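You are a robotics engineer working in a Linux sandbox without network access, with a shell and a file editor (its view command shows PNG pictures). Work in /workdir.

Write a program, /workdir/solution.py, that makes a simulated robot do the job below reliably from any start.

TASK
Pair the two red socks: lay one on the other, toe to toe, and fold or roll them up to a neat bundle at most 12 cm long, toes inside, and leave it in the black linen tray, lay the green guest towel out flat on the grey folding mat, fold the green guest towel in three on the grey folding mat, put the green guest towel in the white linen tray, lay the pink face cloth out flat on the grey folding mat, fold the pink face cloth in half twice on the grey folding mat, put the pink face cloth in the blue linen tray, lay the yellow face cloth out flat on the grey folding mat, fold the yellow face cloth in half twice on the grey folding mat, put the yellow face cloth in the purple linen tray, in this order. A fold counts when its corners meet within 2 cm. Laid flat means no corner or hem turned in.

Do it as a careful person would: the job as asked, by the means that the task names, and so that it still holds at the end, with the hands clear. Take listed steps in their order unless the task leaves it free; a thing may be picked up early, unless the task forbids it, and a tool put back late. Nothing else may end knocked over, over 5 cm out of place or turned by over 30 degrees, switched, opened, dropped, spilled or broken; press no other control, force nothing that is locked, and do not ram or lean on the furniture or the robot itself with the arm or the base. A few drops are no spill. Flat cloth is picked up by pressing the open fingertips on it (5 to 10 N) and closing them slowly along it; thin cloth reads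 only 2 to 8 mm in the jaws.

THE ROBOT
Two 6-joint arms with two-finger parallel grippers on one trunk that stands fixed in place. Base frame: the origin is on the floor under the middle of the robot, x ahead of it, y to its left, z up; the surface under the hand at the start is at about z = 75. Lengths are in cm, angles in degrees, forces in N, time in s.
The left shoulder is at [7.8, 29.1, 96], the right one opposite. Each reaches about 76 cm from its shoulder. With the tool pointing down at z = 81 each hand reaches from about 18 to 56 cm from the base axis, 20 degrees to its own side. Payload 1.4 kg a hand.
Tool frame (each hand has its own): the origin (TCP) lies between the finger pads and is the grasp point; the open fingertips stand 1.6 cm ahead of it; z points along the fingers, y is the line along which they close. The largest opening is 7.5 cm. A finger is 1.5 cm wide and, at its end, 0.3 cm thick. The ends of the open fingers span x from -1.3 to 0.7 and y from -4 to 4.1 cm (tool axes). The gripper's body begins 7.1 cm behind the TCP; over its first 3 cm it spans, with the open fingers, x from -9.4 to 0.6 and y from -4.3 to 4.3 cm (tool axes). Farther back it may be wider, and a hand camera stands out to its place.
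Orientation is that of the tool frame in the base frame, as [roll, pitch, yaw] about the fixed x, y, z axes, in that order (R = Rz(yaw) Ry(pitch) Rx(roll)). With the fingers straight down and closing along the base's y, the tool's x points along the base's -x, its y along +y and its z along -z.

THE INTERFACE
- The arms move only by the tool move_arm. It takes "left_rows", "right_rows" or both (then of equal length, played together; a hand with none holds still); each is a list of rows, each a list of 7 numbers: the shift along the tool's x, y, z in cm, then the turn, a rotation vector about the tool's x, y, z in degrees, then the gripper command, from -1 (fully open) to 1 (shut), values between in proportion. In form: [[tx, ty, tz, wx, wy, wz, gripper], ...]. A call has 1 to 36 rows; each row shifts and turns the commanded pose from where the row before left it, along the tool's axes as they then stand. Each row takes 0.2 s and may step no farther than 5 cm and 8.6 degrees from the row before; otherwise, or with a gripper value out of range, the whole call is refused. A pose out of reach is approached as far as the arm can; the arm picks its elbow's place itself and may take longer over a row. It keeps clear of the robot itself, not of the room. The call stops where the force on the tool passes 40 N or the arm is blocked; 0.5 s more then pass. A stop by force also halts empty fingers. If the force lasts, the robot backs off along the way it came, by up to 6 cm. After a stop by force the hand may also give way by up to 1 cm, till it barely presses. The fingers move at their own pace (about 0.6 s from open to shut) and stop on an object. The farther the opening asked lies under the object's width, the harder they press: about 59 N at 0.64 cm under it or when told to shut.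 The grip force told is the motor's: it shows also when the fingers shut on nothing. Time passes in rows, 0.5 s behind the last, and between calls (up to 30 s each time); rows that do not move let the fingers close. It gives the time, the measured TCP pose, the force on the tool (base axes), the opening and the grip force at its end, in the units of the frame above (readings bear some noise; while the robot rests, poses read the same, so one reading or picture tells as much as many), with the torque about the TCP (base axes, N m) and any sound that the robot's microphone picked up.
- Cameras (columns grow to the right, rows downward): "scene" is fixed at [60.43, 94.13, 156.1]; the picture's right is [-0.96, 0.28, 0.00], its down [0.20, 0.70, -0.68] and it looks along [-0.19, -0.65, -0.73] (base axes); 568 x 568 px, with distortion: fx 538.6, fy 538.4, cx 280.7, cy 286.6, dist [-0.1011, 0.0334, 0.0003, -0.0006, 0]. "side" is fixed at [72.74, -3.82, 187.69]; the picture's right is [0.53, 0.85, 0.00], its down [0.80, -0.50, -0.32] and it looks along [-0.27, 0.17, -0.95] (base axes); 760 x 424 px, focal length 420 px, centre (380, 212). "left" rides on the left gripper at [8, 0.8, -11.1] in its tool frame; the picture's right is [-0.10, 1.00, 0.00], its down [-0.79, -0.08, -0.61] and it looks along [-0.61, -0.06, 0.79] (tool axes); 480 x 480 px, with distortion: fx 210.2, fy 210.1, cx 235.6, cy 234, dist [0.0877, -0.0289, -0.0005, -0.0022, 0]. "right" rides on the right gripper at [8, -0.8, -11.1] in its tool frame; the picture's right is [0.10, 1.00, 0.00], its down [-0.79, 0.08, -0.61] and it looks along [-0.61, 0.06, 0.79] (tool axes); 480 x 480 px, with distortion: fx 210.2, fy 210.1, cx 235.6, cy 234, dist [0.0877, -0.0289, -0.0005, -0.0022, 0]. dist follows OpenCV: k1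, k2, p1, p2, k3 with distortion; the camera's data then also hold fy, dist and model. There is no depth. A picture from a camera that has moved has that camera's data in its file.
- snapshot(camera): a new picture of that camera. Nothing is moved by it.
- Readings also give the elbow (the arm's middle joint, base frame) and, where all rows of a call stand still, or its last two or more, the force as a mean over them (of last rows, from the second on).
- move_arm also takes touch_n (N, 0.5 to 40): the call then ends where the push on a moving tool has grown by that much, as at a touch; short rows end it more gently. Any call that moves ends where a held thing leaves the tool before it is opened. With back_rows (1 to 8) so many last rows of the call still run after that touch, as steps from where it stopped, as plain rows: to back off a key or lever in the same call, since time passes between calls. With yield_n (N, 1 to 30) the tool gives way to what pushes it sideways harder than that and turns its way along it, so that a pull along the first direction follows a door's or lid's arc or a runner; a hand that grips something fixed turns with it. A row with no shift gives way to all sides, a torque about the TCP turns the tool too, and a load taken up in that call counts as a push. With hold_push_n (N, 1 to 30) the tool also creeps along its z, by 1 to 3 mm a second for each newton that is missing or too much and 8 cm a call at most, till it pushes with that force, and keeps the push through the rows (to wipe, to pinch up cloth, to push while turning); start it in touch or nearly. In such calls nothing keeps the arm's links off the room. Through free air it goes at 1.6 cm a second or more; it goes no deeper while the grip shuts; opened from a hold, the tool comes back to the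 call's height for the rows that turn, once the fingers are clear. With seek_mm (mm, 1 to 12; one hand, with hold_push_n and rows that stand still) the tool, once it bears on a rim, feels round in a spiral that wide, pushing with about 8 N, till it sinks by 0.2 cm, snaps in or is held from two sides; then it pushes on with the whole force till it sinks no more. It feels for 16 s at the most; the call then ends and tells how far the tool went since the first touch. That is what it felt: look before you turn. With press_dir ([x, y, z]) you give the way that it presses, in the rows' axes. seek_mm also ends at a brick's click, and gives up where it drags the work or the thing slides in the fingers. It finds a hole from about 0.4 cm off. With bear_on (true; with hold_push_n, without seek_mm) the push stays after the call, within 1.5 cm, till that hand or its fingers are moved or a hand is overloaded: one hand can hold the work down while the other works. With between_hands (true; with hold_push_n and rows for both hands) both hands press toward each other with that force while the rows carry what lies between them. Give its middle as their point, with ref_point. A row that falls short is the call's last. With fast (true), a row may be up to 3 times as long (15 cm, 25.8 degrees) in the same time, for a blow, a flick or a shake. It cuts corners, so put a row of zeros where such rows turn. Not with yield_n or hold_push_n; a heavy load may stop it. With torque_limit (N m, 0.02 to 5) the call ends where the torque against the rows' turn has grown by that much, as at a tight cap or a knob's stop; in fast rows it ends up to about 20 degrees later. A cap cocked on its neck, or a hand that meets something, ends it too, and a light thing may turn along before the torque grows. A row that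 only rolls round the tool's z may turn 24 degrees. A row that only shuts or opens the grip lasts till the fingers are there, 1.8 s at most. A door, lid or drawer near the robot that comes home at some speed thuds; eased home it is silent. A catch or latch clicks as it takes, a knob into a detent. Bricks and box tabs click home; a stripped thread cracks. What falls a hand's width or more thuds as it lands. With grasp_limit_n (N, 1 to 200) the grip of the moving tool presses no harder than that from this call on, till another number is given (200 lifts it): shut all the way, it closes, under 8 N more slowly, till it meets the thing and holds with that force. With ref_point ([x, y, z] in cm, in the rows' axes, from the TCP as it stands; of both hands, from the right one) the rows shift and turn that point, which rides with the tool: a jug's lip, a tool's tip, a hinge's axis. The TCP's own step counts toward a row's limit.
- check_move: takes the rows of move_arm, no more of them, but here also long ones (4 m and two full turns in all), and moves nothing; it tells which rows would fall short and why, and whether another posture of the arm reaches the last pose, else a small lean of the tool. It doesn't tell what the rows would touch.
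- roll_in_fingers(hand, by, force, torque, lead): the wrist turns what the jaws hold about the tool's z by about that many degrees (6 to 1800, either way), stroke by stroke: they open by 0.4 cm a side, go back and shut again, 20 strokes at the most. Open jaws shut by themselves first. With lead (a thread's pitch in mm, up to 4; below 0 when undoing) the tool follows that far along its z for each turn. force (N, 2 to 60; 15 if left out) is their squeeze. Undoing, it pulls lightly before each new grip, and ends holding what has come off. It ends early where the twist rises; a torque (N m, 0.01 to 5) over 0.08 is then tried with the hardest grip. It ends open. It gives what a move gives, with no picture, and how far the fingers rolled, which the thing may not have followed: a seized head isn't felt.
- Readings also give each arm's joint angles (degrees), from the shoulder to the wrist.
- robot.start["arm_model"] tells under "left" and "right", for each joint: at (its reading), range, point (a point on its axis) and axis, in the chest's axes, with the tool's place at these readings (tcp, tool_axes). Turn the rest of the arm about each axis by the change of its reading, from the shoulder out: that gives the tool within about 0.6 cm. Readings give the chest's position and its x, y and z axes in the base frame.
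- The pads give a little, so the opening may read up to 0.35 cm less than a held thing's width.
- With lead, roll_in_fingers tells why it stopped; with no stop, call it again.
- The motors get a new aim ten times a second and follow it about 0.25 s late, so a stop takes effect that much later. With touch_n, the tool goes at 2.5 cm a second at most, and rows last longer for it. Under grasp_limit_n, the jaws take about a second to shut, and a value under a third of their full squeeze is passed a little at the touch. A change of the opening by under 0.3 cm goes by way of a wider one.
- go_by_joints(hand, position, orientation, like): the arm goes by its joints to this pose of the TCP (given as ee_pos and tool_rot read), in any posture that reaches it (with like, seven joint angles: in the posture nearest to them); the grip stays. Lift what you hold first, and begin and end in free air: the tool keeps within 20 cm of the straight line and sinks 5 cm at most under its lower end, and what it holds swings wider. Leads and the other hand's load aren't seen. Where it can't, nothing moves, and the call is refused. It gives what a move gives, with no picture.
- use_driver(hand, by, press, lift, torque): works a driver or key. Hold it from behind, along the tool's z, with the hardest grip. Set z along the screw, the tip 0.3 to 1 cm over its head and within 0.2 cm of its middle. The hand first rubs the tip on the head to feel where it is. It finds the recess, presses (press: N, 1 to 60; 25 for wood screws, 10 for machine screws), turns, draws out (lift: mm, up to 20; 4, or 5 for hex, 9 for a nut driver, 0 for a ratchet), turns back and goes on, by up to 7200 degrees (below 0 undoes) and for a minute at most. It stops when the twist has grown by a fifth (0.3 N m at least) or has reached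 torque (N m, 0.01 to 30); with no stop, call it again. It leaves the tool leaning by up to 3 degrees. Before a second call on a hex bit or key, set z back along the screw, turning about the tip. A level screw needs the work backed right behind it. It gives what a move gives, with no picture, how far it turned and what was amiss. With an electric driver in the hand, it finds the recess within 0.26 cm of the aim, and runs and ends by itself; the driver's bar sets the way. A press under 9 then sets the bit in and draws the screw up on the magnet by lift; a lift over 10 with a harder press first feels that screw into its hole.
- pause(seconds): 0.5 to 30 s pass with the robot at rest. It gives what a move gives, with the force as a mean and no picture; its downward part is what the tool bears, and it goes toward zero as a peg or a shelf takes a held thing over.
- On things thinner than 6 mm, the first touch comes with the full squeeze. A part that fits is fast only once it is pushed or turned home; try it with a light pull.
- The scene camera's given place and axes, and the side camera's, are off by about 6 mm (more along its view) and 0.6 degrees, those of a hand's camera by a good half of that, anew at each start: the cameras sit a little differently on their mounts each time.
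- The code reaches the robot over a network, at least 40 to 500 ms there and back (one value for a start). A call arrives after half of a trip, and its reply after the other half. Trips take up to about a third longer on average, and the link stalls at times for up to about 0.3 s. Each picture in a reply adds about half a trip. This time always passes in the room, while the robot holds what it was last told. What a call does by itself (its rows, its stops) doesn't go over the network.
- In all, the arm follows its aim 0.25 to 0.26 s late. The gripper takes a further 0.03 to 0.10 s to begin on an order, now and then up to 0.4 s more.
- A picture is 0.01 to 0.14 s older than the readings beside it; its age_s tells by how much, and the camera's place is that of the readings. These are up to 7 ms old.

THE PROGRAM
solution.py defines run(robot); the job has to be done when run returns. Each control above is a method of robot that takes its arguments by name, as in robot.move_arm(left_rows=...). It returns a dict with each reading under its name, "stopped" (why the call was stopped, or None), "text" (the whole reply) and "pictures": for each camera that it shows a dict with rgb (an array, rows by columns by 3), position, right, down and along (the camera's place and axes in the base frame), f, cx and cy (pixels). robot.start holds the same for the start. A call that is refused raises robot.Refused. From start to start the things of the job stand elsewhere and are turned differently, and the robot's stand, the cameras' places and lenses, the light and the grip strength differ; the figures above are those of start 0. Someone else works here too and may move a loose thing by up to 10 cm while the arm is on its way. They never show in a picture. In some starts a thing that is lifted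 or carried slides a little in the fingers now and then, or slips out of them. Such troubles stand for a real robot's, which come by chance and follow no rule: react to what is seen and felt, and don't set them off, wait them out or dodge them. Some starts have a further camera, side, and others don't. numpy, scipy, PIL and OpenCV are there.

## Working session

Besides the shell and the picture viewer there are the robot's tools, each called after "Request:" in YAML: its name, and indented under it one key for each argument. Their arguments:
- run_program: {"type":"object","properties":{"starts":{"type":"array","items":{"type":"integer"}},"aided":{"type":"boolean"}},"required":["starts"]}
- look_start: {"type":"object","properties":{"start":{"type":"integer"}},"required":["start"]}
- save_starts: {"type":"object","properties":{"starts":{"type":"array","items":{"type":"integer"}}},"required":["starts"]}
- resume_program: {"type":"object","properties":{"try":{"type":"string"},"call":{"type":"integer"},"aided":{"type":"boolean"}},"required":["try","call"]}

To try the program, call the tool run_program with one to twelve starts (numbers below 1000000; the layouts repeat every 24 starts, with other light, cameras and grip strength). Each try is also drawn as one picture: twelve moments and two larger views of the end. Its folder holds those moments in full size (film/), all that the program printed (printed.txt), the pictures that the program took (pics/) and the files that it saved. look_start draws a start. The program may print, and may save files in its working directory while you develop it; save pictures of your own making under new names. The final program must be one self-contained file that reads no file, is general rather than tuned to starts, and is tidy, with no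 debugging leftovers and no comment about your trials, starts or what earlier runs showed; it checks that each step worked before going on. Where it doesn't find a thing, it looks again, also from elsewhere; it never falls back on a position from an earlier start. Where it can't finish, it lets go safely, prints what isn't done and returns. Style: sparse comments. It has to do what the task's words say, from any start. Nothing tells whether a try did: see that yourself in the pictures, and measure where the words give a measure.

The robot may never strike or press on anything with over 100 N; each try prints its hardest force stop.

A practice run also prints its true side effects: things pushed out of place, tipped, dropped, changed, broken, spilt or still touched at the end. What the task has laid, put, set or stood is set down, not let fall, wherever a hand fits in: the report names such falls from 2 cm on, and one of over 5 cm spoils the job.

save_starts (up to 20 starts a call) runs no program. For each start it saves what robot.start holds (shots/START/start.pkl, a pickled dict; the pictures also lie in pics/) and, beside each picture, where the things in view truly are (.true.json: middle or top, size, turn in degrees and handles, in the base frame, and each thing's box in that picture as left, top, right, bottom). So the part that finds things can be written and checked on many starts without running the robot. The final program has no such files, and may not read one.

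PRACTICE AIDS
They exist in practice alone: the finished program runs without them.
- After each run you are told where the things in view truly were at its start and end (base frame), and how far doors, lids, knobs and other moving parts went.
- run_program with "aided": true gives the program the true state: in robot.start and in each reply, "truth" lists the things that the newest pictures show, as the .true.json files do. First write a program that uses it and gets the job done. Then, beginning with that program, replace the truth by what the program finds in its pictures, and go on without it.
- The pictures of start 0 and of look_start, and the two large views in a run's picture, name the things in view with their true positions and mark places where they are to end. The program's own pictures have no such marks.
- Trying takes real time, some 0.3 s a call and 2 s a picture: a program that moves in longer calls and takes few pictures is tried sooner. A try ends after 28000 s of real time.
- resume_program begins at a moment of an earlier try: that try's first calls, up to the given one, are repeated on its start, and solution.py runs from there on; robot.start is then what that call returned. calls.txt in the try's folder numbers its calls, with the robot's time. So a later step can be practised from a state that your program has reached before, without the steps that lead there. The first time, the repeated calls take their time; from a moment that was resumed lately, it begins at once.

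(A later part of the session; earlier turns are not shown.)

```bash
cd /workdir; cat src/i_socks.py src/e_see.py
```

```text
# ---------------------------------------------------------------- socks

SOCK_AREA, SOCK_LENGTH = 182.0, 31.0
SOCK_BITE = 2.0


def flat_sock(outline, most):
    """The piece as a sock, if it is as long as one and covers at most `most` times as much."""
    if not 0.75 < outline.area / SOCK_AREA < most or outline.length() < 0.8 * SOCK_LENGTH:
        return None
    sock = Sock(outline)
    return sock if abs(sock.length - SOCK_LENGTH) < 2.5 else None


class Valet(Folder):
    """Pairs the socks, too."""

    def end_spot(self, end, way, bite, lip, layers=1, dip=4.0, **more):
        bite += 0.6 * self.misses(end)
        return Spot(end - bite * way, heading(way), 25, bite + lip, layers, dip, **more), bite

    def plan_stack(self, top, low):
        """Cost and grips for laying one sock on the other by toe and cuff."""
        spots = []
        for end, way, goal, goal_way, bite, past in ((top.cuff, top.leg, low.cuff, low.leg, SOCK_BITE, 0.9),
                                                     (top.toe, top.foot, low.toe, low.foot, SOCK_BITE + 0.4, 1.5)):
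            spot, bite = self.end_spot(end, way, bite, 1.2, turn=wrap(heading(goal_way) - heading(way)))
            spot.ends = goal - (bite - past) * goal_way
            spots.append(spot)
        plans = []
        for hands in (HANDS, HANDS[::-1]):
            cost, grips = self.plan_pinch(dict(zip(hands, spots)))
            cost += self.route({h: [(at(g.ends, MAT_Z + 1.2), g.turned(1))] for h, g in grips.items()})[0]
            plans.append((cost + abs(spots[0].turn) / 20, grips, top, low))
        return cheapest(plans)

    def stack(self, socks):
        """Lifts one sock by its ends and trails it onto the other, heel first. False if that can't be done."""
        cost, grips, top, low = min((self.plan_stack(*pair) for pair in (socks, socks[::-1])),
                                    key=lambda plan: plan[0] + norm(plan[3].bend - self.on_mat(-6, 0)) / 3)
        self.robot.say("stack", cost, top.bend, low.bend)  #DEV
        if cost >= BLOCKED:
            return False
        if self.pinch(top.outline, grips):
            heel = at(low.bend - sum(g.ends for g in grips.values()) / 2, 0)
            sag, heel, paths = norm(heel), unit(heel), {}
            for h, g in grips.items():
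                end = at(g.ends, MAT_Z + 1.2)
                stops = [g.tip, g.tip + heel * 2 + UP * (sag + 5), end + heel * (sag + 3) + UP * (sag + 4), end + heel * 1.5 + UP * 0.8]
                paths[h] = [(p, g.turned(min(1, k / 5))) for k, p in enumerate(
                    [p for a, b in zip(stops, stops[1:]) for p in np.linspace(a, b, 4)[1:]] + [end])]
            self.carry(paths, 3.0)
            self.let_go(grips)
        return True

    def straighten(self, outline, lane):
        """Takes a sock, or a tangle of both, by one end and lays it across the mat, toe to the right."""
        P, plans = outline.pts, []
        for p in (P[i] for i in np.unravel_index(spatial.distance.cdist(P, P).argmax(), (len(P),) * 2)):
            way = unit(p - outline.cells[np.linalg.norm(outline.cells - p, axis=1) < 6].mean(0))
            spot = self.end_spot(p, way, 3.0, 1.0)[0]
            plans += [self.plan_pinch({h: spot}) for h in HANDS if self.misses(p) < 2]
        cost, grips = cheapest(plans + [(BLOCKED, None)])
        grips = grips if cost < BLOCKED else self.any_hold(outline)
        if self.pinch(outline, grips):
            self.drape(grips, SOCK_LENGTH, (lane,), (90, 270))

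    def fold_socks(self, outline, plan, height):
        """One fold of the pair; the outline after it."""
        for _ in range(3):
            cost, grips = self.plan_over([plan(outline)])
            done = cost < BLOCKED and self.turn_over(outline, grips, height, 0.75)
            before, outline = outline, self.survey("red", outline.pts, CLOTH_Z + 0.8)[0]
            self.robot.socks("fold", outline)  #DEV
            if done and outline.length() < 0.75 * before.length():
                return outline
            if abs(outline.length() - before.length()) > 2.5:
                break
        raise Upset("the socks won't fold")

    def bundle(self, pair):
        """Folds the feet onto the legs, then the heels over the toes. Returns the outline."""
        def feet(outline):
            sock = Sock(outline)
            spot, bite = self.end_spot(sock.toe, sock.foot, 3.6, 1.2, 2, self.robot.vary("toedip", 7.0, 13.0), least=0.4)
            inner = perp(sock.leg) * np.sign(cross(sock.leg, sock.foot))
            spot.ends = sock.bend + sock.leg * (norm(sock.toe - sock.bend) - bite - self.robot.vary("short", 2.3, 3.3)) + self.robot.vary("inner", 0.3, 1.0) * inner
            spot.turn = wrap(heading(sock.leg) - heading(-sock.foot))
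            return spot

        def heels(outline):
            rel = outline.cells - outline.centre
            along = (rel @ pair.leg)[np.abs(cross(pair.leg, rel)) < 1]
            spot, _ = self.end_spot(outline.centre + pair.leg * along.min(), -pair.leg, 3.0, 1.6, 4, self.robot.vary("heeldip", 12.0, 18.0), least=0.5)
            spot.ends = outline.centre + pair.leg * (along.max() - self.robot.vary("cover", 0.8, 2.0))
            return spot

        outline = self.fold_socks(self.fold_socks(pair.outline, feet, 1.5), heels, 2.6)
        if outline.length() > 11.8 + self.slack:
            raise Upset("the bundle is too long")
        return outline

    def stow_bundle(self, outline, along):
        """Grips the bundle across its whole width, so that it stays shut, and sets it down in the black tray."""
        tray = self.find_tray("black")
        for _ in range(3):
            spot = Spot(outline.centre - perp(along) * 3.75, heading(perp(along)), 15, 7.5, 1.3, 0.0, squeeze=self.robot.vary("squeeze", 4.0, 6.0))
            cost, grips = cheapest([(cost + max(0.0, norm(tray.centre - arm_base(h)) - 55), grips)
                                    for h in HANDS for cost, grips in [self.plan_pinch({h: spot})]])
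            if self.pinch(outline, grips, hover=6):
                break
            outline = self.survey("red", outline.pts, CLOTH_Z + 1.0)[0]
            if outline.length() > 11.8 + self.slack:
                raise Upset("the bundle has come open")
        else:
            raise Upset("can't get hold of the bundle")
        (h, grip), = grips.items()
        way = unit(tray.centre - arm_base(h))
        short = way * np.clip(norm(tray.centre - arm_base(h)) - 64, 0, 2.5)
        over = spaced([grip.tip, grip.tip + UP * 12, at(tray.centre - short, MAT_Z + 14)])
        turn = wrap(heading(way) - grip.yaw)
        self.carry({h: [(p, tool_frame(grip.yaw + turn * t)) for p, t in zip(over, np.linspace(0, 1, len(over)))]})
        self.moved_tray(h, tray)
        self.carry({h: [(at(tray.centre - short, MAT_Z + z), tool_frame(heading(way))) for z in (14, 8, 2)]})
        self.robot.say("in", self.tip(h), self.force(h), self.gap(h))  #DEV
        self.let_go(grips, 5.0, {h: -way * 2}, 7.0)
        outline = self.survey("red", tray.corners(), CLOTH_Z + 1.2)[0]
        self.robot.socks("stowed", outline)  #DEV
        if outline.length() > 14.5 + self.slack or tray.beyond(outline.pts).max() > 1.5 + self.slack:
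            raise Upset("the bundle isn't neatly in its tray")

    def do_socks(self):
        around, self.slack, afresh = self.world.mat(shrink=2), self.robot.vary("sockslack", 0.0), False
        for _ in range(16):
            pieces = self.survey("red", around)[:2]
            self.robot.socks("look", pieces[0])  #DEV
            socks = [None if afresh else flat_sock(piece, 1.2 if len(pieces) == 2 else 1.45) for piece in pieces]
            around, afresh = np.concatenate([self.world.mat(shrink=2)] + [piece.pts for piece in pieces]), False
            try:
                if len(pieces) == 1 and socks[0]:
                    return self.stow_bundle(self.bundle(socks[0]), socks[0].leg)
                if not (len(pieces) == 2 and all(socks) and self.stack(socks)):
                    k = socks.index(None) if None in socks else int(np.argmax([piece.centre[0] for piece in pieces]))
                    rest = pieces[k - 1].centre - self.on_mat(0, 0)
                    self.straighten(pieces[k], -3 if len(pieces) == 1 else -7 if rest[0] > 0 else 9)
                elif not self.missed:
                    around = min(pieces, key=lambda piece: norm(piece.centre - self.tip("left")[:2] / 2 - self.tip("right")[:2] / 2)).pts
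            except Upset as upset:
                self.robot.say("UPSET", upset)  #DEV
                self.stand_down()
                self.slack, afresh, around = self.slack + 0.3, True, None
        raise Failed("the red socks won't make a neat bundle")
# ---------------------------------------------------------------- shapes

CLOTH_Z = 75.7
STEP = 0.25  # spacing of an outline's points


def cross(a, b):
    return a[..., 0] * b[..., 1] - a[..., 1] * b[..., 0]


def line_through(pts):
    mid = pts.mean(0)
    along = np.linalg.svd(pts - mid, full_matrices=False)[2][0]
    return mid, along * (1 if along @ (pts[-1] - pts[0]) >= 0 else -1)


def meeting(a, b):
    return a[0] + a[1] * cross(b[0] - a[0], b[1]) / (cross(a[1], b[1]) + 1e-9)


def likeness(ch, colour):
    """1 at the colour, -1 at any other; cloth says nothing about the mat or tray under it."""
    own = TINT_TABLE[TINT_NAMES.index("grey" if colour in GREYS else colour)]
    ways = [own - t for t in TINT_TABLE if (t != own).any()]
    like = np.clip(np.min([1 + (ch[..., :2] - own) @ w * (2 / (w @ w)) for w in ways], 0), -1, 1)
    if colour in GREYS:
        like = np.minimum(like, np.interp(ch[..., 2], *GREYS[colour]))
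    if colour in CLOTH_COLOURS:
        return like
    return like * ~np.isin(nearest_tint(ch)[0], [TINT_NAMES.index(name) for name in CLOTH_COLOURS])


class Patch:
    """A square of the table from above: over 0 where it has the colour, under 0 where not, 0 where unseen."""

    def __init__(self, views, colour, centre, half, z=CLOTH_Z, cell=0.2):
        self.origin, self.cell, self.views, self.colour, self.z = centre - half, cell, views, colour, z
        grid = raised(self.origin + cell * np.indices((round(2 * half / cell) + 1,) * 2).transpose(1, 2, 0), z)
        total, shade, weight = np.zeros((3,) + grid.shape[:2])
        for view in views:
            uv = view.project(grid)
            ch = sample(view.ch, uv)
            w = (sample(view.free, uv) > 0.99) * (view.K[0, 0] * (view.pos[2] - z) / ((grid - view.pos) ** 2).sum(-1)) ** 6
            total, shade, weight = total + w * likeness(ch, colour), shade + w * ch[..., 2], weight + w
        self.seen = weight > 0
        self.value, self.shade = ((a / np.maximum(weight, 1e-12)).astype(np.float32) for a in (total, shade))

    def at(self, pts, layer=None):
        return sample(self.value if layer is None else layer, ((pts - self.origin) / self.cell)[..., ::-1])

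    def outlines(self, least=12.0):
        """The pieces of that colour, largest first."""
        disc = cv2.getStructuringElement(cv2.MORPH_ELLIPSE, (3, 3))
        mask = cv2.morphologyEx((cv2.GaussianBlur(self.value, (0, 0), 0.6) > 0.02).astype(np.uint8), cv2.MORPH_OPEN, disc)
        labels, count = ndimage.label(mask)
        sizes = np.bincount(labels.ravel())[1:] * self.cell ** 2
        return [Outline(self, ndimage.binary_fill_holes(labels == k + 1)) for k in np.argsort(-sizes) if sizes[k] > least]

    def fit_rectangle(self, size, yaws, middle=0.15):
        """Score up to 1, centre and yaw of the rectangle whose border parts the colour best from the rest."""
        n, best = math.ceil((math.hypot(*size) / 2 + 2) / self.cell), (-2.0,)
        grid = self.cell * (np.indices((2 * n + 1,) * 2).transpose(1, 2, 0) - n)
        for yaw in yaws:
            out = (np.abs(grid @ rot([0, 0, yaw])[:2, :2]) - np.divide(size, 2)).max(-1)
            kernel = np.interp(out, (-2.5, -1.5, -0.2, 0.2, 1.2, 2.0), (middle, 1, 1, -1, -1, 0)).astype(np.float32)
            score = cv2.filter2D(self.value, -1, kernel / np.abs(kernel).sum(), borderType=cv2.BORDER_CONSTANT)
            place = self.origin + self.cell * np.array(np.unravel_index(score.argmax(), score.shape))
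            best = max(best, (float(score.max()), place, yaw), key=lambda b: b[0])
        return best

    def shift_to(self, close, point, radius=4.5, reach=3.0):
        """How far what lies around `point` has moved in a closer look, and how much is then left unexplained."""
        around = np.mgrid[-radius:radius + 0.1:0.3, -radius:radius + 0.1:0.3].reshape(2, -1).T
        around = around[np.linalg.norm(around, axis=1) < radius] + point
        shifts = np.mgrid[-reach:reach + 0.01:0.15, -reach:reach + 0.01:0.15].reshape(2, -1).T
        now, before = np.clip(2 * close.at(around), -1, 1), np.clip(2 * self.at(around - shifts[:, None]), -1, 1)
        off = (np.abs(now) * (now - before) ** 2).sum(1) / (4 * np.abs(now).sum() + 1e-6)
        k = (off + 0.006 * (shifts ** 2).sum(1)).argmin()
        return shifts[k], off[k]


class Corner:
    """A point where an outline turns sharply outward."""

    def __init__(self, outline, i):
        P = np.roll(outline.pts, -i, 0)
        lines = [line_through(side) for side in (P[-3:-13:-1], P[3:13])]
        apex = meeting(*lines)
        self.point = P[0] + (apex - P[0]) * min(1.0, 0.3 / (norm(apex - P[0]) + 1e-6))
        self.out = heading(lines[1][1]) + (heading(lines[0][1]) - heading(lines[1][1])) % 360 / 2 + 180
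        self.angle = (heading(P[-6] - P[0]) - heading(P[6] - P[0])) % 360
        self.run = min(STEP * int(np.argmax(np.r_[np.abs(cross(way[3:60] - mid, along)) > 0.5, True]))
                       for way, (mid, along) in zip((P[::-1], P), lines))
        near = outline.cells[np.linalg.norm(outline.cells - self.point, axis=1) < 3.5]
        near = near[outline.distance(near) > 0.4]
        self.ripple = float(outline.patch.at(near, outline.patch.shade).std()) if len(near) > 6 else 0.3

    def chance(self, expected):
        """Of being one of the cloth's own corners: those are sharp, smooth, straight-sided and where they were left."""
        off = min((norm(self.point - p) for p in expected), default=99.0)
        odds = (3.06 * math.exp(-(off / 3) ** 2) - 1.75 * np.clip(self.angle - 92, 0, 70) / 20
                - 0.87 * math.log(self.ripple + 0.02) + 1.06 * math.log(self.run + 1) - 1.7)
        return 1 / (1 + math.exp(-odds))


class Outline:
    """The border of a piece, counter-clockwise."""

    def __init__(self, patch, mask):
        self.patch, self.cells = patch, patch.origin + patch.cell * np.argwhere(mask)
        self.area, self.centre = len(self.cells) * patch.cell ** 2, self.cells.mean(0)
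        hidden = np.pad(~patch.seen, 1, constant_values=True)
        self.hidden = patch.origin + patch.cell * np.argwhere(mask & ndimage.binary_dilation(hidden, iterations=2)[1:-1, 1:-1])
        ring = max(cv2.findContours(mask.astype(np.uint8), cv2.RETR_EXTERNAL, cv2.CHAIN_APPROX_NONE)[0], key=len)
        ring = ndimage.gaussian_filter1d(patch.origin + patch.cell * ring[:, 0, ::-1], 1.0, axis=0, mode="wrap")
        ring = ring[::1 if cross(ring, np.roll(ring, -1, 0)).sum() > 0 else -1]
        ring = np.r_[ring, ring[:1]]
        run = np.r_[0, np.cumsum(np.linalg.norm(np.diff(ring, axis=0), axis=1))]
        marks = np.linspace(0, run[-1], max(48, round(run[-1] / STEP)), endpoint=False)
        self.pts = np.stack([np.interp(marks, run, ring[:, k]) for k in range(2)], 1)

    def corners(self):
        P, turn = self.pts, 0
        for k in (4, 9):
            a, b = P - np.roll(P, k, 0), np.roll(P, -k, 0) - P
            turn = turn + np.degrees(np.arctan2(cross(a, b), (a * b).sum(1))) / 2
        peaks = np.flatnonzero((turn == ndimage.maximum_filter1d(turn, 13, mode="wrap")) & (turn > 30))
        return [Corner(self, i) for i in peaks]

    def distance(self, pts):
        return np.linalg.norm(np.asarray(pts)[..., None, :] - self.pts, axis=-1).min(-1)

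    def length(self):
        return max(cv2.minAreaRect(self.pts.astype(np.float32))[1])

    def quad(self):
        """The four straight sides that fit best, as corners counter-clockwise."""
        (x, y), size, yaw = cv2.minAreaRect(self.pts.astype(np.float32))
        corners = rectangle(vec(x, y), yaw, size)
        for reach in (2.0, 0.7):
            lines = []
            for a, b in zip(corners, np.roll(corners, -1, 0)):
                along, rel = unit(b - a), self.pts - a
                t = rel @ along / (norm(b - a) + 1e-6)
                near = (t > 0.08) & (t < 0.92) & (np.abs(cross(along, rel)) < reach)
                line = line_through(self.pts[near][np.argsort(t[near])]) if near.sum() > 0.4 * norm(b - a) / STEP > 2 else None
                lines.append(line or (a, along))
            corners = np.array([meeting(lines[k - 1], lines[k]) for k in range(4)])
        return corners

    def misfit(self, corners):
        """How far the outline strays from a polygon."""
        return float(self.distance(np.linspace(corners, np.roll(corners, -1, 0), 25, endpoint=False)).max())


def sides(corners):
    return np.linalg.norm(np.roll(corners, -1, 0) - corners, axis=1)


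def outward(corners):
    """The outward normal of each side."""
    return (np.roll(corners, -1, 0) - corners)[:, ::-1] * [1, -1] / sides(corners)[:, None]


def side_facing(corners, way):
    return int((outward(corners) @ way).argmax())


def off_square(corners, size):
    """How far a quad's sides and diagonals are from those of a rectangle of that size."""
    lengths = min(np.abs(np.roll(sides(corners), k) - np.tile(size, 2)).max() for k in (0, 1))
    return max(lengths, abs(norm(corners[0] - corners[2]) - norm(corners[1] - corners[3])) / 2)


class Sock:
    """A flat sock: the middles of toe, bend and cuff, and the ways that foot and leg point."""

    def __init__(self, outline):
        self.outline, P, cells = outline, outline.pts, outline.cells
        span = np.linalg.norm(P[:, None] - P, axis=-1)
        i, j = np.unravel_index(span.argmax(), span.shape)
        chord, mid = unit(P[j] - P[i]), (P[i] + P[j]) / 2

        def beyond(point, way):
            t = (cells - point) @ way
            return cells[t > min(2.8, np.quantile(t, 0.8))]

        limbs = [beyond(mid, s * chord) for s in (1, -1)]
        for _ in range(2):
            lines = [line_through(limb) for limb in limbs]
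            lines = [(m, way * np.sign(way @ (m - mid))) for m, way in lines]
            self.bend = meeting(*lines) if abs(cross(lines[0][1], lines[1][1])) > 0.25 else outline.centre
            limbs = [beyond(self.bend, way) for _, way in lines]
        ends = []
        for limb, (m, way) in zip(limbs, lines):
            t = (limb - m) @ way
            last = limb[t > t.max() - 3].mean(0)
            ends.append(((t > t.max() - 1.3).sum(), last + way * (t.max() - (last - m) @ way), way))
        (_, self.toe, self.foot), (_, self.cuff, self.leg) = sorted(ends, key=lambda e: e[0])
        self.length = norm(self.toe - self.bend) + norm(self.cuff - self.bend)


class Tray:
    def __init__(self, colour, size):
        self.colour, self.size, self.centre, self.yaw = colour, size, None, 0.0

    def locate(self, views, centre, half):
        """Score, centre and yaw; only the tray's footprint has its colour at the heights of both rim and table."""
        rim, foot = (Patch(views, self.colour, centre, half, z, 0.5 if half > 40 else 0.25) for z in (RIM_Z, TABLE_Z + 0.3))
        rim.value = np.minimum(rim.value, foot.value)
        rim.value[:max(0, round((PLATE[0] - rim.origin[0]) / rim.cell))] = 0
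        yaw = rim.fit_rectangle(self.size, range(-90, 90, 6) if self.size[0] != self.size[1] else range(-45, 45, 6))[2]
        return rim.fit_rectangle(self.size, yaw + np.arange(-4, 5.0))

    def update(self, views, least=0.3):
        """Looks for the tray around its last place; False if it isn't seen there."""
        score, *place = self.locate(views, self.centre, max(self.size) / 2 + 13)
        if score > least:
            self.centre, self.yaw = place
        return score > least

    def corners(self, grow=0.0):
        return rectangle(self.centre, self.yaw, np.add(self.size, 2 * grow))

    def beyond(self, pts):
        """How far points lie outside the rim; below 0 inside."""
        return (np.abs((pts - self.centre) @ rot([0, 0, self.yaw])[:2, :2]) - np.divide(self.size, 2)).max(-1)
```

```bash
cd /workdir; for s in 96 97 98 99 100 101 104 108 109 113 115 118; do echo "== $s"; grep -E 'JOB|DONE|FAILED|UPSET|NOTE (half|quarter|part|third|stowed|again)|SOCKS (fold|stowed)|clear|ABORT' runs/030_start$s/say.txt | sed -E 's/^\[#[0-9]+ ([0-9]+)\/[0-9]+\]/\1/; s/ \[\[.*//; s/NOTE //; s/\[[0-9.,]+\] misfit [0-9.]+ off [0-9.]+ //; s/(err [0-9.]+).*/\1/; s/UPSET.*/U/; s/JOB ([a-z]+).*/JOB \1/; s/DONE.*/DONE/; s/SOCKS //; s/ \[[0-9.,]+\]$//' | tr '\n' '|'; echo; done
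```

```text
== 96
0 JOB socks|44 fold 118.28 17.13|60 fold 77.52 10.07|86 stowed 97.2 14.46|86 DONE|86 JOB green|370 part True err 1.55|397 third False err 4.14|442 stowed False err 2.38|447 U|711 part True err 1.48|750 third True err 3.0|794 stowed False err 3.42|799 U|950 part True err 1.27|981 third True err 2.91|1024 stowed True err 2.3|1029 DONE|1029 JOB pink|1113 half False err 2.02|1142 quarter True err 1.98|1186 stowed False err 7.57|1188 U|1364 half False err 1.94|1364 ABORT ution.py",line 569,in play|
== 97
0 JOB socks|39 fold 181.2 27.32|54 fold 111.04 17.88|70 fold 71.0 9.81|86 U|131 ABORT ution.py",line 569,in play|
== 98
0 JOB socks|47 fold 103.12 16.19|62 fold 63.8 8.79|90 stowed 68.48 10.74|90 DONE|90 JOB green|325 part True err 1.43|359 third True err 2.06|402 stowed False err 7.1|406 U|709 part True err 1.24|744 third True err 3.58|788 stowed False err 2.2|792 U|1265 part True err 1.0|1299 third True err 3.23|1349 stowed False err 8.7|1354 DONE|1354 JOB pink|1464 ABORT ution.py",line 569,in play|
== 99
0 JOB socks|46 fold 99.68 16.23|62 fold 64.88 9.31|89 stowed 78.72 11.85|89 DONE|89 JOB pink|233 half False err 2.13|256 quarter True err 2.52|256 U|480 half False err 2.13|502 quarter True err 1.92|539 stowed True err 1.84|542 DONE|542 JOB yellow|676 half False err 2.41|676 U|998 half False err 1.86|1022 quarter True err 2.01|1059 stowed False err 10.85|1063 U|1256 half True err 2.25|1280 quarter True err 2.41|1280 U|1378 ABORT ution.py",line 569,in play|
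== 100
0 JOB socks|44 fold 111.8 16.83|60 fold 72.4 10.08|96 stowed 83.16 13.06|96 DONE|96 JOB green|404 part True err 1.67|437 third False err 4.59|437 U|626 part True err 0.56|658 third True err 3.9|695 stowed False err 8.41|700 DONE|700 JOB pink|870 half True err 1.2|894 quarter True err 1.9|927 stowed False err 8.65|929 U|1176 half True err 2.06|1199 quarter True err 1.94|1232 stowed False err 8.18|1235 U|1358 ABORT ution.py",line 569,in play|
== 101
0 JOB socks|52 fold 106.28 17.31|68 fold 64.44 9.05|109 stowed 76.32 12.07|109 DONE|109 JOB green|302 part True err 1.06|338 third True err 1.93|385 stowed False err 3.48|390 U|616 part True err 0.92|658 third True err 4.91|658 U|869 part True err 0.87|903 third False err 4.13|951 stowed False err 3.24|957 U|1189 part True err 0.87|1216 third False err 4.8|1216 U|1393 ABORT ution.py",line 569,in play|
== 104
0 JOB socks|43 fold 104.0 16.44|58 fold 67.4 9.59|86 stowed 84.4 12.82|86 DONE|86 JOB pink|203 half True err 1.49|225 quarter True err 2.83|225 U|410 half True err 1.2|433 quarter True err 1.55|467 stowed True err 6.72|470 DONE|470 JOB yellow|562 half True err 1.02|587 quarter True err 2.94|587 U|618 U|822 half False err 3.36|822 U|923 half True err 2.56|923 U|1160 half True err 2.56|1160 U|1223 half True err 1.51|1246 quarter True err 2.87|1246 U|1251 FAILED Traceback (most recent call last):|    try: tap.say('JOB',name); job(); tap.say('DONE|1251 JOB green|1285 clear yellow [28.8,1.0] [61.9,-0.8]|1394 again True err None 1.0 76.6|1416 again True err None 1.0 76.7|1432 ABORT ution.py",line 569,in play|
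== 108
0 JOB socks|45 fold 109.6 17.68|61 fold 67.64 9.74|88 stowed 90.44 14.01|88 DONE|88 JOB green|574 part False err 2.28|587 again True err None 0.68 77.4|626 third True err 1.42|672 stowed False err 2.58|677 U|858 part False err 3.46|893 third False err 9.95|893 U|1028 part True err 1.39|1061 third True err 2.27|1072 FAILED Traceback (most recent call last):|    try: tap.say('JOB',name); job(); tap.say('DONE|1075 JOB pink|1114 clear green [45.5,-0.6] [60.7,-8.9]|1192 clear green [53.6,-6.2] [60.7,-8.9]|1319 half False err 2.91|1319 U|1334 ABORT ution.py",line 569,in play|
== 109
0 JOB socks|39 fold 181.8 25.68|39 U|109 fold 138.56 16.88|129 fold 115.6 14.61|150 fold 84.16 16.01|166 fold 83.6 15.11|166 U|258 fold 135.0 16.0|275 fold 87.36 12.33|275 U|429 FAILED Traceback (most recent call last):|    try: tap.say('JOB',name); job(); tap.say('DONE|434 JOB green|542 clear red [43.4,-2.0]|652 clear red [31.2,13.7]|806 part True err 0.57|840 third False err 1.89|890 stowed False err 9.85|894 DONE|894 JOB pink|958 half True err 1.8|985 quarter True err 1.97|1033 stowed False err 18.38|1035 U|1139 ABORT ution.py",line 569,in play|
== 113
0 JOB socks|48 fold 115.04 16.68|64 fold 70.48 9.59|89 stowed 80.64 12.75|89 DONE|89 JOB green|213 again True err None 0.98 76.9|234 again True err None 0.99 76.8|269 part True err 0.9|300 third True err 4.11|337 stowed False err 6.44|344 DONE|344 JOB pink|493 half True err 1.6|515 quarter True err 1.84|548 stowed False err 14.09|550 U|708 half True err 1.7|730 quarter True err 2.94|730 U|867 half False err 2.28|891 quarter True err 1.89|923 stowed False err 2.5|925 DONE|925 JOB yellow|1206 half False err 2.56|1206 U|1390 ABORT ution.py",line 569,in play|
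== 115
0 JOB socks|42 fold 105.2 16.77|57 fold 64.48 9.2|83 stowed 79.36 11.86|83 DONE|83 JOB pink|176 half True err 1.27|202 quarter False err 24.49|202 U|327 half True err 1.17|350 quarter False err 2.53|350 U|451 half True err 1.66|476 quarter True err 1.71|508 stowed False err 10.96|510 DONE|510 JOB yellow|531 U|610 half True err 1.02|634 quarter True err 2.41|634 U|808 half True err 1.57|831 quarter False err 3.21|831 U|962 half True err 1.92|984 quarter True err 2.44|984 U|1226 half True err 1.5|1249 quarter True err 2.52|1249 U|1368 half True err 1.88|1390 quarter True err 2.19|1408 ABORT w_of(name,self.robot.snapshot(camera=name)["pictures"][name],**options)|
== 118
0 JOB socks|27 fold 188.48 28.23|29 fold 187.64 28.22|29 fold 187.56 28.21|29 U|79 fold 106.84 17.1|96 fold 66.12 10.24|130 stowed 79.12 11.46|130 DONE|130 JOB green|407 part True err 0.47|440 third False err 3.83|485 stowed False err 7.0|490 DONE|490 JOB pink|626 half True err 2.33|655 quarter True err 2.69|655 U|841 half True err 2.48|841 U|905 half True err 1.87|934 quarter False err 1.62|970 stowed False err 14.8|972 DONE|972 JOB yellow|1065 half True err 1.84|1100 quarter False err 25.1|1100 U|1357 half True err 1.04|1386 quarter True err 1.77|1421 stowed True err 3.62|1423 DONE|
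```

```bash
cd /workdir; for s in 96 99 100 104 109 113 115 118; do echo "== $s"; awk '/NOTE quarter/{p=1} /UPSET|DONE/{p=0} p' runs/030_start$s/say.txt | grep -E 'handle|down|slid \[|TRACK|shut \[|!' | sed -E 's/^\[#([0-9]+) [0-9]+\/[0-9]+\]/\1/' | cut -c1-130; done | head -170
```

```text
== 96
553 handle 86.46 42 -0.47
556 down [31.7,11.7,77.9] [-0.3,-0.1,1.0]
557 slid [-0.3,-2.6,-0.0] [1.0,0.3,0.5]
557 TRACK slid spread 2.6 [[-6.0,3.8,-1.4],[-5.6,3.7,-0.3],[-4.9,2.1,0.1],[-6.0,3.2,-2.0]]
559 shut [31.6,8.9,77.8] [0.1,0.3,0.0] 1.14 6.2
559 TRACK shut spread 4.3 [[-5.7,3.3,0.3],[-5.5,2.6,1.4],[-5.1,0.8,1.7],[-5.4,3.3,-1.8]]
563 TRACK hang spread 12.5 [[-5.9,-0.3,0.9],[-5.5,-1.2,1.9],[-4.4,-2.6,0.9],[-8.8,3.0,-9.4]]
564 TRACK laid spread 6.5 [[-5.5,2.1,0.9],[-5.4,1.5,1.6],[-5.0,-0.1,1.5],[-7.5,-4.1,0.5]]
568 TRACK stowed spread 7.9 [[0.5,2.5,0.3],[0.4,1.9,1.0],[0.7,0.3,2.0],[-1.5,-4.8,2.6]]
== 99
230 handle 80.02 42 4.92
233 down [30.5,-7.5,77.7] [0.6,0.0,0.9]
234 slid [-0.9,-3.2,-0.1] [-0.1,1.5,0.4]
234 TRACK slid spread 2.4 [[-4.5,4.6,-1.5],[-5.1,4.9,-0.2],[-3.7,3.5,0.0],[-4.5,3.5,-2.0]]
236 shut [30.0,-10.8,77.6] [0.1,0.3,0.2] 1.69 7.7
236 TRACK shut spread 2.3 [[-4.1,4.5,-0.7],[-5.0,4.5,0.3],[-3.9,2.9,0.3],[-4.2,3.5,-1.6]]
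240 TRACK hang spread 3.1 [[-4.8,2.9,1.4],[-5.7,2.1,2.2],[-4.4,1.2,1.4],[-4.4,3.3,-0.3]]
241 TRACK laid spread 3.2 [[-4.1,3.4,0.9],[-5.0,2.9,2.1],[-3.9,1.6,1.5],[-4.0,2.8,-0.9]]
245 TRACK stowed spread 2.2 [[-0.1,0.6,0.7],[-0.8,0.6,2.0],[0.7,-0.6,2.2],[0.2,-0.5,0.3]]
443 handle 84.09 42 4.17
446 down [31.0,-8.1,77.8] [0.6,0.3,0.4]
447 slid [-0.5,-2.4,-0.1] [-1.1,1.5,1.6]
447 TRACK slid spread 2.3 [[-4.7,2.3,-0.1],[-5.0,3.4,-1.9],[-4.2,4.3,-1.1],[-5.7,3.6,-0.6]]
449 shut [30.7,-10.9,77.5] [-0.1,0.5,0.2] 1.09 6.7
449 TRACK shut spread 3.2 [[-5.1,1.2,1.5],[-4.8,2.9,-1.2],[-3.9,3.4,0.1],[-5.7,2.7,0.7]]
453 TRACK hang spread 13.1 [[-4.9,-2.2,1.4],[-8.9,0.1,-10.5],[-4.3,-0.7,1.7],[-5.9,-1.5,1.7]]
454 TRACK laid spread 9.6 [[-4.8,-0.1,1.9],[-7.8,-6.6,2.0],[-3.8,2.1,1.6],[-5.6,1.0,1.3]]
462 TRACK stowed spread 11.3 [[0.4,0.8,1.3],[-2.0,-6.4,3.7],[1.7,3.8,0.4],[-0.2,1.9,0.7]]
== 100
407 handle 83.23 42 4.68
410 down [30.4,2.6,77.7] [-0.4,0.7,-0.3]
411 slid [-0.1,-3.0,0.3] [-1.0,1.1,0.0]
411 TRACK slid spread 2.3 [[-5.3,4.2,-0.7],[-5.3,2.8,-0.3],[-5.3,3.9,-2.3],[-5.6,4.7,-1.1]]
413 shut [30.0,-0.6,77.9] [-0.0,0.2,0.3] 0.68 49.6
413 TRACK shut spread 2.1 [[-5.4,2.9,1.2],[-5.7,1.7,0.8],[-5.2,3.1,-0.7],[-5.6,3.3,0.8]]
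417 TRACK hang spread 10.9 [[-5.5,-0.8,2.1],[-5.7,-1.6,0.7],[-7.6,-0.8,-8.6],[-5.9,-0.4,1.4]]
418 TRACK laid spread 7.4 [[-5.4,0.8,1.7],[-5.5,-0.6,0.8],[-6.6,-6.2,0.7],[-5.7,1.1,1.3]]
422 TRACK stowed spread 8.8 [[0.4,2.6,1.4],[0.2,0.2,1.7],[-0.7,-5.7,2.5],[0.2,2.9,0.9]]
543 handle 84.39 42 4.74
546 down [30.9,2.4,77.7] [-0.3,0.1,1.0]
547 slid [-0.2,-2.5,0.1] [-0.6,1.0,0.4]
547 TRACK slid spread 2.2 [[-5.3,3.4,-2.1],[-5.4,3.9,-1.4],[-5.9,4.1,-0.6],[-5.0,2.5,-0.1]]
549 shut [30.6,-0.3,77.8] [0.1,0.2,0.1] 0.96 10.4
549 TRACK shut spread 2.0 [[-4.9,2.8,-0.6],[-5.2,3.0,0.4],[-5.9,3.0,1.1],[-5.2,1.6,0.8]]
553 TRACK hang spread 10.8 [[-8.4,-0.8,-8.7],[-5.4,0.7,1.1],[-6.3,-0.0,1.9],[-5.5,-0.9,0.8]]
554 TRACK laid spread 7.9 [[-7.0,-5.7,0.8],[-5.1,1.9,0.1],[-5.9,1.2,1.4],[-5.2,-0.1,0.7]]
558 TRACK stowed spread 8.6 [[-1.1,-5.6,2.8],[0.6,2.4,0.3],[-0.0,2.5,1.2],[0.5,0.5,1.7]]
== 104
197 handle 82.09 42 7.0
200 down [33.2,2.0,77.7] [-0.4,-0.1,1.6]
201 slid [-0.3,-3.6,-0.1] [-1.9,2.9,3.6]
201 TRACK slid spread 2.0 [[-5.7,4.5,-1.3],[-5.3,4.0,-1.9],[-5.4,3.5,-0.0],[-5.7,5.1,-0.7]]
203 shut [32.7,-1.3,77.4] [-0.0,0.1,0.1] 1.16 7.1
203 TRACK shut spread 5.0 [[-4.7,4.7,-0.9],[-4.8,4.1,-1.8],[-5.7,2.3,2.8],[-5.4,5.0,0.5]]
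207 TRACK hang spread 13.7 [[-4.9,3.0,1.6],[-5.5,3.1,-10.6],[-5.4,-2.1,2.0],[-6.0,1.3,3.0]]
208 TRACK laid spread 7.0 [[-4.5,3.2,0.7],[-5.0,-3.3,-1.3],[-4.9,0.3,2.8],[-5.3,2.9,1.9]]
212 TRACK stowed spread 6.7 [[0.2,2.1,0.3],[0.2,-4.5,0.3],[-0.1,0.4,1.5],[-0.3,2.2,0.9]]
== 109
443 handle 86.5 42 2.84
446 down [30.2,13.6,77.6] [-0.9,-0.1,1.3]
447 slid [-0.2,-2.5,0.4] [-0.6,-0.7,0.3]
447 TRACK slid spread 3.2 [[-5.1,4.2,-1.6],[-6.2,3.8,-1.0],[-6.2,2.4,0.2],[-4.4,2.9,-2.4]]
449 shut [30.1,10.9,78.1] [-0.3,0.3,0.2] 0.62 13.6
449 TRACK shut spread 3.8 [[-4.5,3.7,-0.1],[-5.9,3.2,-0.2],[-6.3,1.7,0.5],[-4.4,3.0,-2.5]]
453 TRACK hang spread 16.4 [[-4.4,2.0,1.2],[-5.9,1.9,0.8],[-8.0,-7.0,-12.0],[-6.9,-2.2,-12.2]]
454 TRACK laid spread 17.7 [[-4.2,2.4,0.4],[-5.7,1.9,0.0],[-7.9,-14.9,0.7],[-7.3,-10.4,1.1]]
458 TRACK stowed spread 18.5 [[2.1,8.1,0.3],[0.5,7.2,0.8],[-1.6,-9.9,2.6],[-1.0,-5.4,3.0]]
== 113
244 handle 90.24 42 -2.96
247 down [30.1,-17.3,77.6] [0.4,1.8,1.7]
248 slid [-0.2,-3.6,-0.1] [-0.6,2.6,2.6]
248 TRACK slid spread 2.3 [[-6.0,2.4,-0.5],[-4.8,3.2,-2.0],[-4.4,3.8,-1.4],[-6.0,4.2,-1.8]]
250 shut [30.2,-20.7,77.5] [0.1,0.3,0.3] 1.55 7.7
250 TRACK shut spread 4.2 [[-6.2,1.4,1.5],[-4.0,3.3,-1.6],[-3.5,3.5,-0.8],[-5.2,3.7,-1.2]]
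254 TRACK hang spread 14.9 [[-6.6,-2.6,1.8],[-8.0,-3.6,-10.9],[-4.2,2.7,2.1],[-5.4,3.4,2.0]]
255 TRACK laid spread 13.7 [[-6.2,-0.2,3.1],[-8.0,-10.1,1.9],[-3.7,2.8,0.7],[-5.0,3.1,0.9]]
259 TRACK stowed spread 14.5 [[-0.1,1.7,1.2],[-1.5,-9.6,3.6],[1.8,4.1,0.3],[-0.1,3.8,0.3]]
417 handle 84.66 42 3.08
420 down [32.1,-18.4,77.8] [0.2,0.7,1.2]
421 slid [-0.3,-3.3,-0.1] [-1.3,1.6,0.8]
421 TRACK slid spread 2.2 [[-6.2,4.2,-0.4],[-5.1,4.2,-1.0],[-5.8,3.0,-2.0],[-4.6,3.1,-0.1]]
423 shut [31.8,-21.8,77.4] [-0.1,0.1,0.4] 1.35 12.1
423 TRACK shut spread 3.0 [[-6.1,3.2,1.4],[-4.5,3.8,0.1],[-5.5,2.9,-0.9],[-4.5,2.1,1.8]]
427 TRACK hang spread 14.1 [[-7.0,1.3,2.0],[-6.1,1.6,0.9],[-7.2,6.1,-10.7],[-5.7,-0.3,1.8]]
428 TRACK laid spread 3.9 [[-6.6,1.7,2.1],[-5.0,2.5,1.6],[-5.4,1.4,-1.6],[-5.2,0.9,2.2]]
432 TRACK stowed spread 2.7 [[-0.8,0.4,1.5],[0.4,1.5,0.8],[0.4,-1.0,0.3],[0.1,-0.9,2.1]]
== 115
233 handle 99.33 42 -13.45
236 down [26.9,21.4,77.6] [0.5,1.9,5.1]
237 slid [0.5,-3.3,-0.1] [1.8,6.3,6.5]
237 TRACK slid spread 2.7 [[-6.9,2.8,-1.1],[-6.1,1.6,0.5],[-5.2,2.1,-2.0],[-5.1,2.9,-1.2]]
239 shut [27.5,18.1,77.5] [-0.0,0.5,0.3] 0.78 30.1
239 TRACK shut spread 3.3 [[-6.3,2.0,0.7],[-6.0,-0.1,1.9],[-4.6,1.4,-0.7],[-4.4,1.8,0.7]]
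243 TRACK hang spread 12.3 [[-8.0,0.7,1.1],[-7.2,-2.6,0.0],[-8.8,2.3,-10.6],[-5.9,0.6,1.2]]
244 TRACK laid spread 8.8 [[-7.7,2.3,-0.0],[-7.7,0.0,0.5],[-9.0,-5.9,-0.3],[-5.5,2.1,1.0]]
248 TRACK stowed spread 11.0 [[-0.2,2.2,0.3],[-0.6,0.3,1.8],[-1.6,-6.4,1.5],[2.4,3.8,0.8]]
659 handle 95.2 42 80.78
662 down [30.4,21.0,77.4] [-0.7,1.3,2.5]
663 slid [0.7,-3.1,0.0] [-0.1,0.5,1.2]
663 TRACK slid spread 2.9 [[-5.7,3.2,-1.4],[-7.3,2.4,-0.6],[-7.0,1.0,-0.3],[-5.4,2.7,-2.0]]
665 shut [30.7,17.6,77.7] [-0.0,0.2,0.4] 0.98 7.1
665 TRACK shut spread 2.6 [[-5.2,2.2,0.5],[-6.9,1.5,0.6],[-6.8,0.2,0.3],[-5.0,2.0,-0.4]]
== 118
409 handle 90.42 42 -1.19
412 down [29.6,12.2,77.6] [-0.3,0.2,0.4]
413 slid [0.2,-2.9,0.3] [0.4,0.2,0.3]
413 TRACK slid spread 2.2 [[-4.8,3.6,-1.9],[-6.4,3.4,-2.4],[-5.7,2.3,-0.6],[-5.1,2.9,-2.4]]
415 shut [29.6,9.5,77.9] [0.0,0.2,0.2] 0.86 5.9
415 TRACK shut spread 2.1 [[-4.6,2.6,0.2],[-6.6,2.5,-0.3],[-5.8,1.0,0.2],[-4.7,2.4,-0.9]]
419 TRACK hang spread 15.2 [[-3.8,1.1,0.5],[-5.6,1.6,0.6],[-5.2,-0.1,-0.1],[-8.0,-3.2,-13.5]]
420 TRACK laid spread 14.5 [[-2.9,2.2,0.0],[-4.9,2.3,-0.5],[-4.7,0.8,0.0],[-7.7,-11.4,1.0]]
424 TRACK stowed spread 15.0 [[2.4,4.1,0.3],[-0.1,3.6,0.3],[0.1,2.1,1.2],[-2.4,-9.9,3.0]]
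606 handle 90.77 42 1.44
609 down [30.3,11.6,77.5] [-0.5,-0.8,0.7]
610 slid [0.2,-2.9,0.1] [-0.5,1.6,1.1]
610 TRACK slid spread 2.8 [[-5.7,4.2,-0.8],[-6.3,3.1,0.2],[-5.1,3.5,-2.2],[-4.8,4.5,-1.7]]
612 shut [30.4,8.8,77.8] [0.0,0.3,0.2] 0.76 20.8
612 TRACK shut spread 3.0 [[-5.4,2.6,1.8],[-6.2,1.4,1.8],[-4.8,2.6,-0.5],[-4.2,3.4,0.8]]
616 TRACK hang spread 15.3 [[-4.4,-2.0,2.5],[-4.9,-3.6,0.9],[-7.1,3.9,-11.4],[-3.9,-0.4,1.9]]
617 TRACK laid spread 3.8 [[-4.3,1.1,2.1],[-5.3,-0.5,1.0],[-4.8,0.5,-1.6],[-3.2,2.2,0.9]]
621 TRACK stowed spread 4.3 [[0.4,1.3,1.2],[-1.0,-1.7,2.7],[-0.1,-1.1,0.4],[0.8,1.5,0.3]]
```

```bash
cd /workdir; ls runs | sed 's/_start.*//' | uniq -c | tr '\n' ' '; echo; for p in 012 013 014 015 016 017 018 019 020 021 022 023; do for d in runs/${p}_start*; do [ -f $d/say.txt ] && grep -E 'NOTE (quarter|third|stowed)|PLAN stow|handle' $d/say.txt | sed -E 's/^\[#[0-9]+ [0-9]+\/[0-9]+\] //; s/NOTE ([a-z]+) .*err ([0-9.]+).*/\1 \2/; s/PLAN stow [0-9.]+ \[.([a-z])[a-z]+.\] (\[[^]]*\]).*/\1\2/' | tr '\n' ' ' | grep stowed | sed "s|^|$(basename $d) |" ; done; done | cut -c1-260
```

```text
      1 003       6 004      12 005       2 006      12 007       2 008      12 009       1 010       1 011      12 012       1 013       1 014       1 015       1 016       1 017       1 018       1 019       1 020       1 021       1 022       1 023       1 024       1 025       1 026       1 027       1 028      12 030 
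012_start43 quarter 25.48 quarter 3.11 l[-0.1,1.0] l[-0.1,1.0] l[-0.1,1.0] l[-0.1,1.0] quarter 4.02 l[0.7,-0.7] stowed 5.32 quarter 24.42 
012_start62 quarter 3.98 l[-0.7,-0.8] stowed 5.94 quarter 3.86 l[0.0,-1.0] stowed 3.75 quarter 4.53 l[-0.2,1.0] stowed 4.53 quarter 10.39 quarter 3.96 l[-0.7,0.7] l[-0.7,0.7] l[-0.7,0.7] l[-0.7,0.7] 
012_start74 quarter 2.11 l[1.0,0.1] stowed 3.4 quarter 4.7 l[0.6,0.8] stowed 4.02 quarter 24.72 quarter 4.11 l[1.0,-0.0] stowed 6.57 quarter 15.35 
012_start76 quarter 20.03 quarter 16.84 quarter 3.67 l[1.0,0.1] stowed 3.12 quarter 4.04 l[0.0,1.0] stowed 16.74 
012_start77 quarter 4.31 l[-0.2,-1.0] stowed 4.83 quarter 3.22 l[0.1,1.0] stowed 7.08 quarter 3.55 l[0.5,-0.9] stowed 9.31 quarter 3.85 l[-0.7,0.7] l[-0.7,0.7] stowed 17.51 
012_start84 third 3.7 l[1.0,-0.1] stowed 3.66 third 4.06 l[1.0,0.0] stowed 4.93 
020_start74 quarter 2.62 l[1.0,0.0] stowed 2.69 
021_start74 quarter 2.46 l[-0.0,1.0] stowed 6.24 
022_start74 quarter 2.64 r[0.1,-1.0] r[0.1,-1.0] stowed 7.33 
023_start74 quarter 2.1 l[-0.7,0.7] stowed 22.56 
--
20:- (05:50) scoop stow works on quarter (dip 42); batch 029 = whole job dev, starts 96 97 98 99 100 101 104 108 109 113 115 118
```

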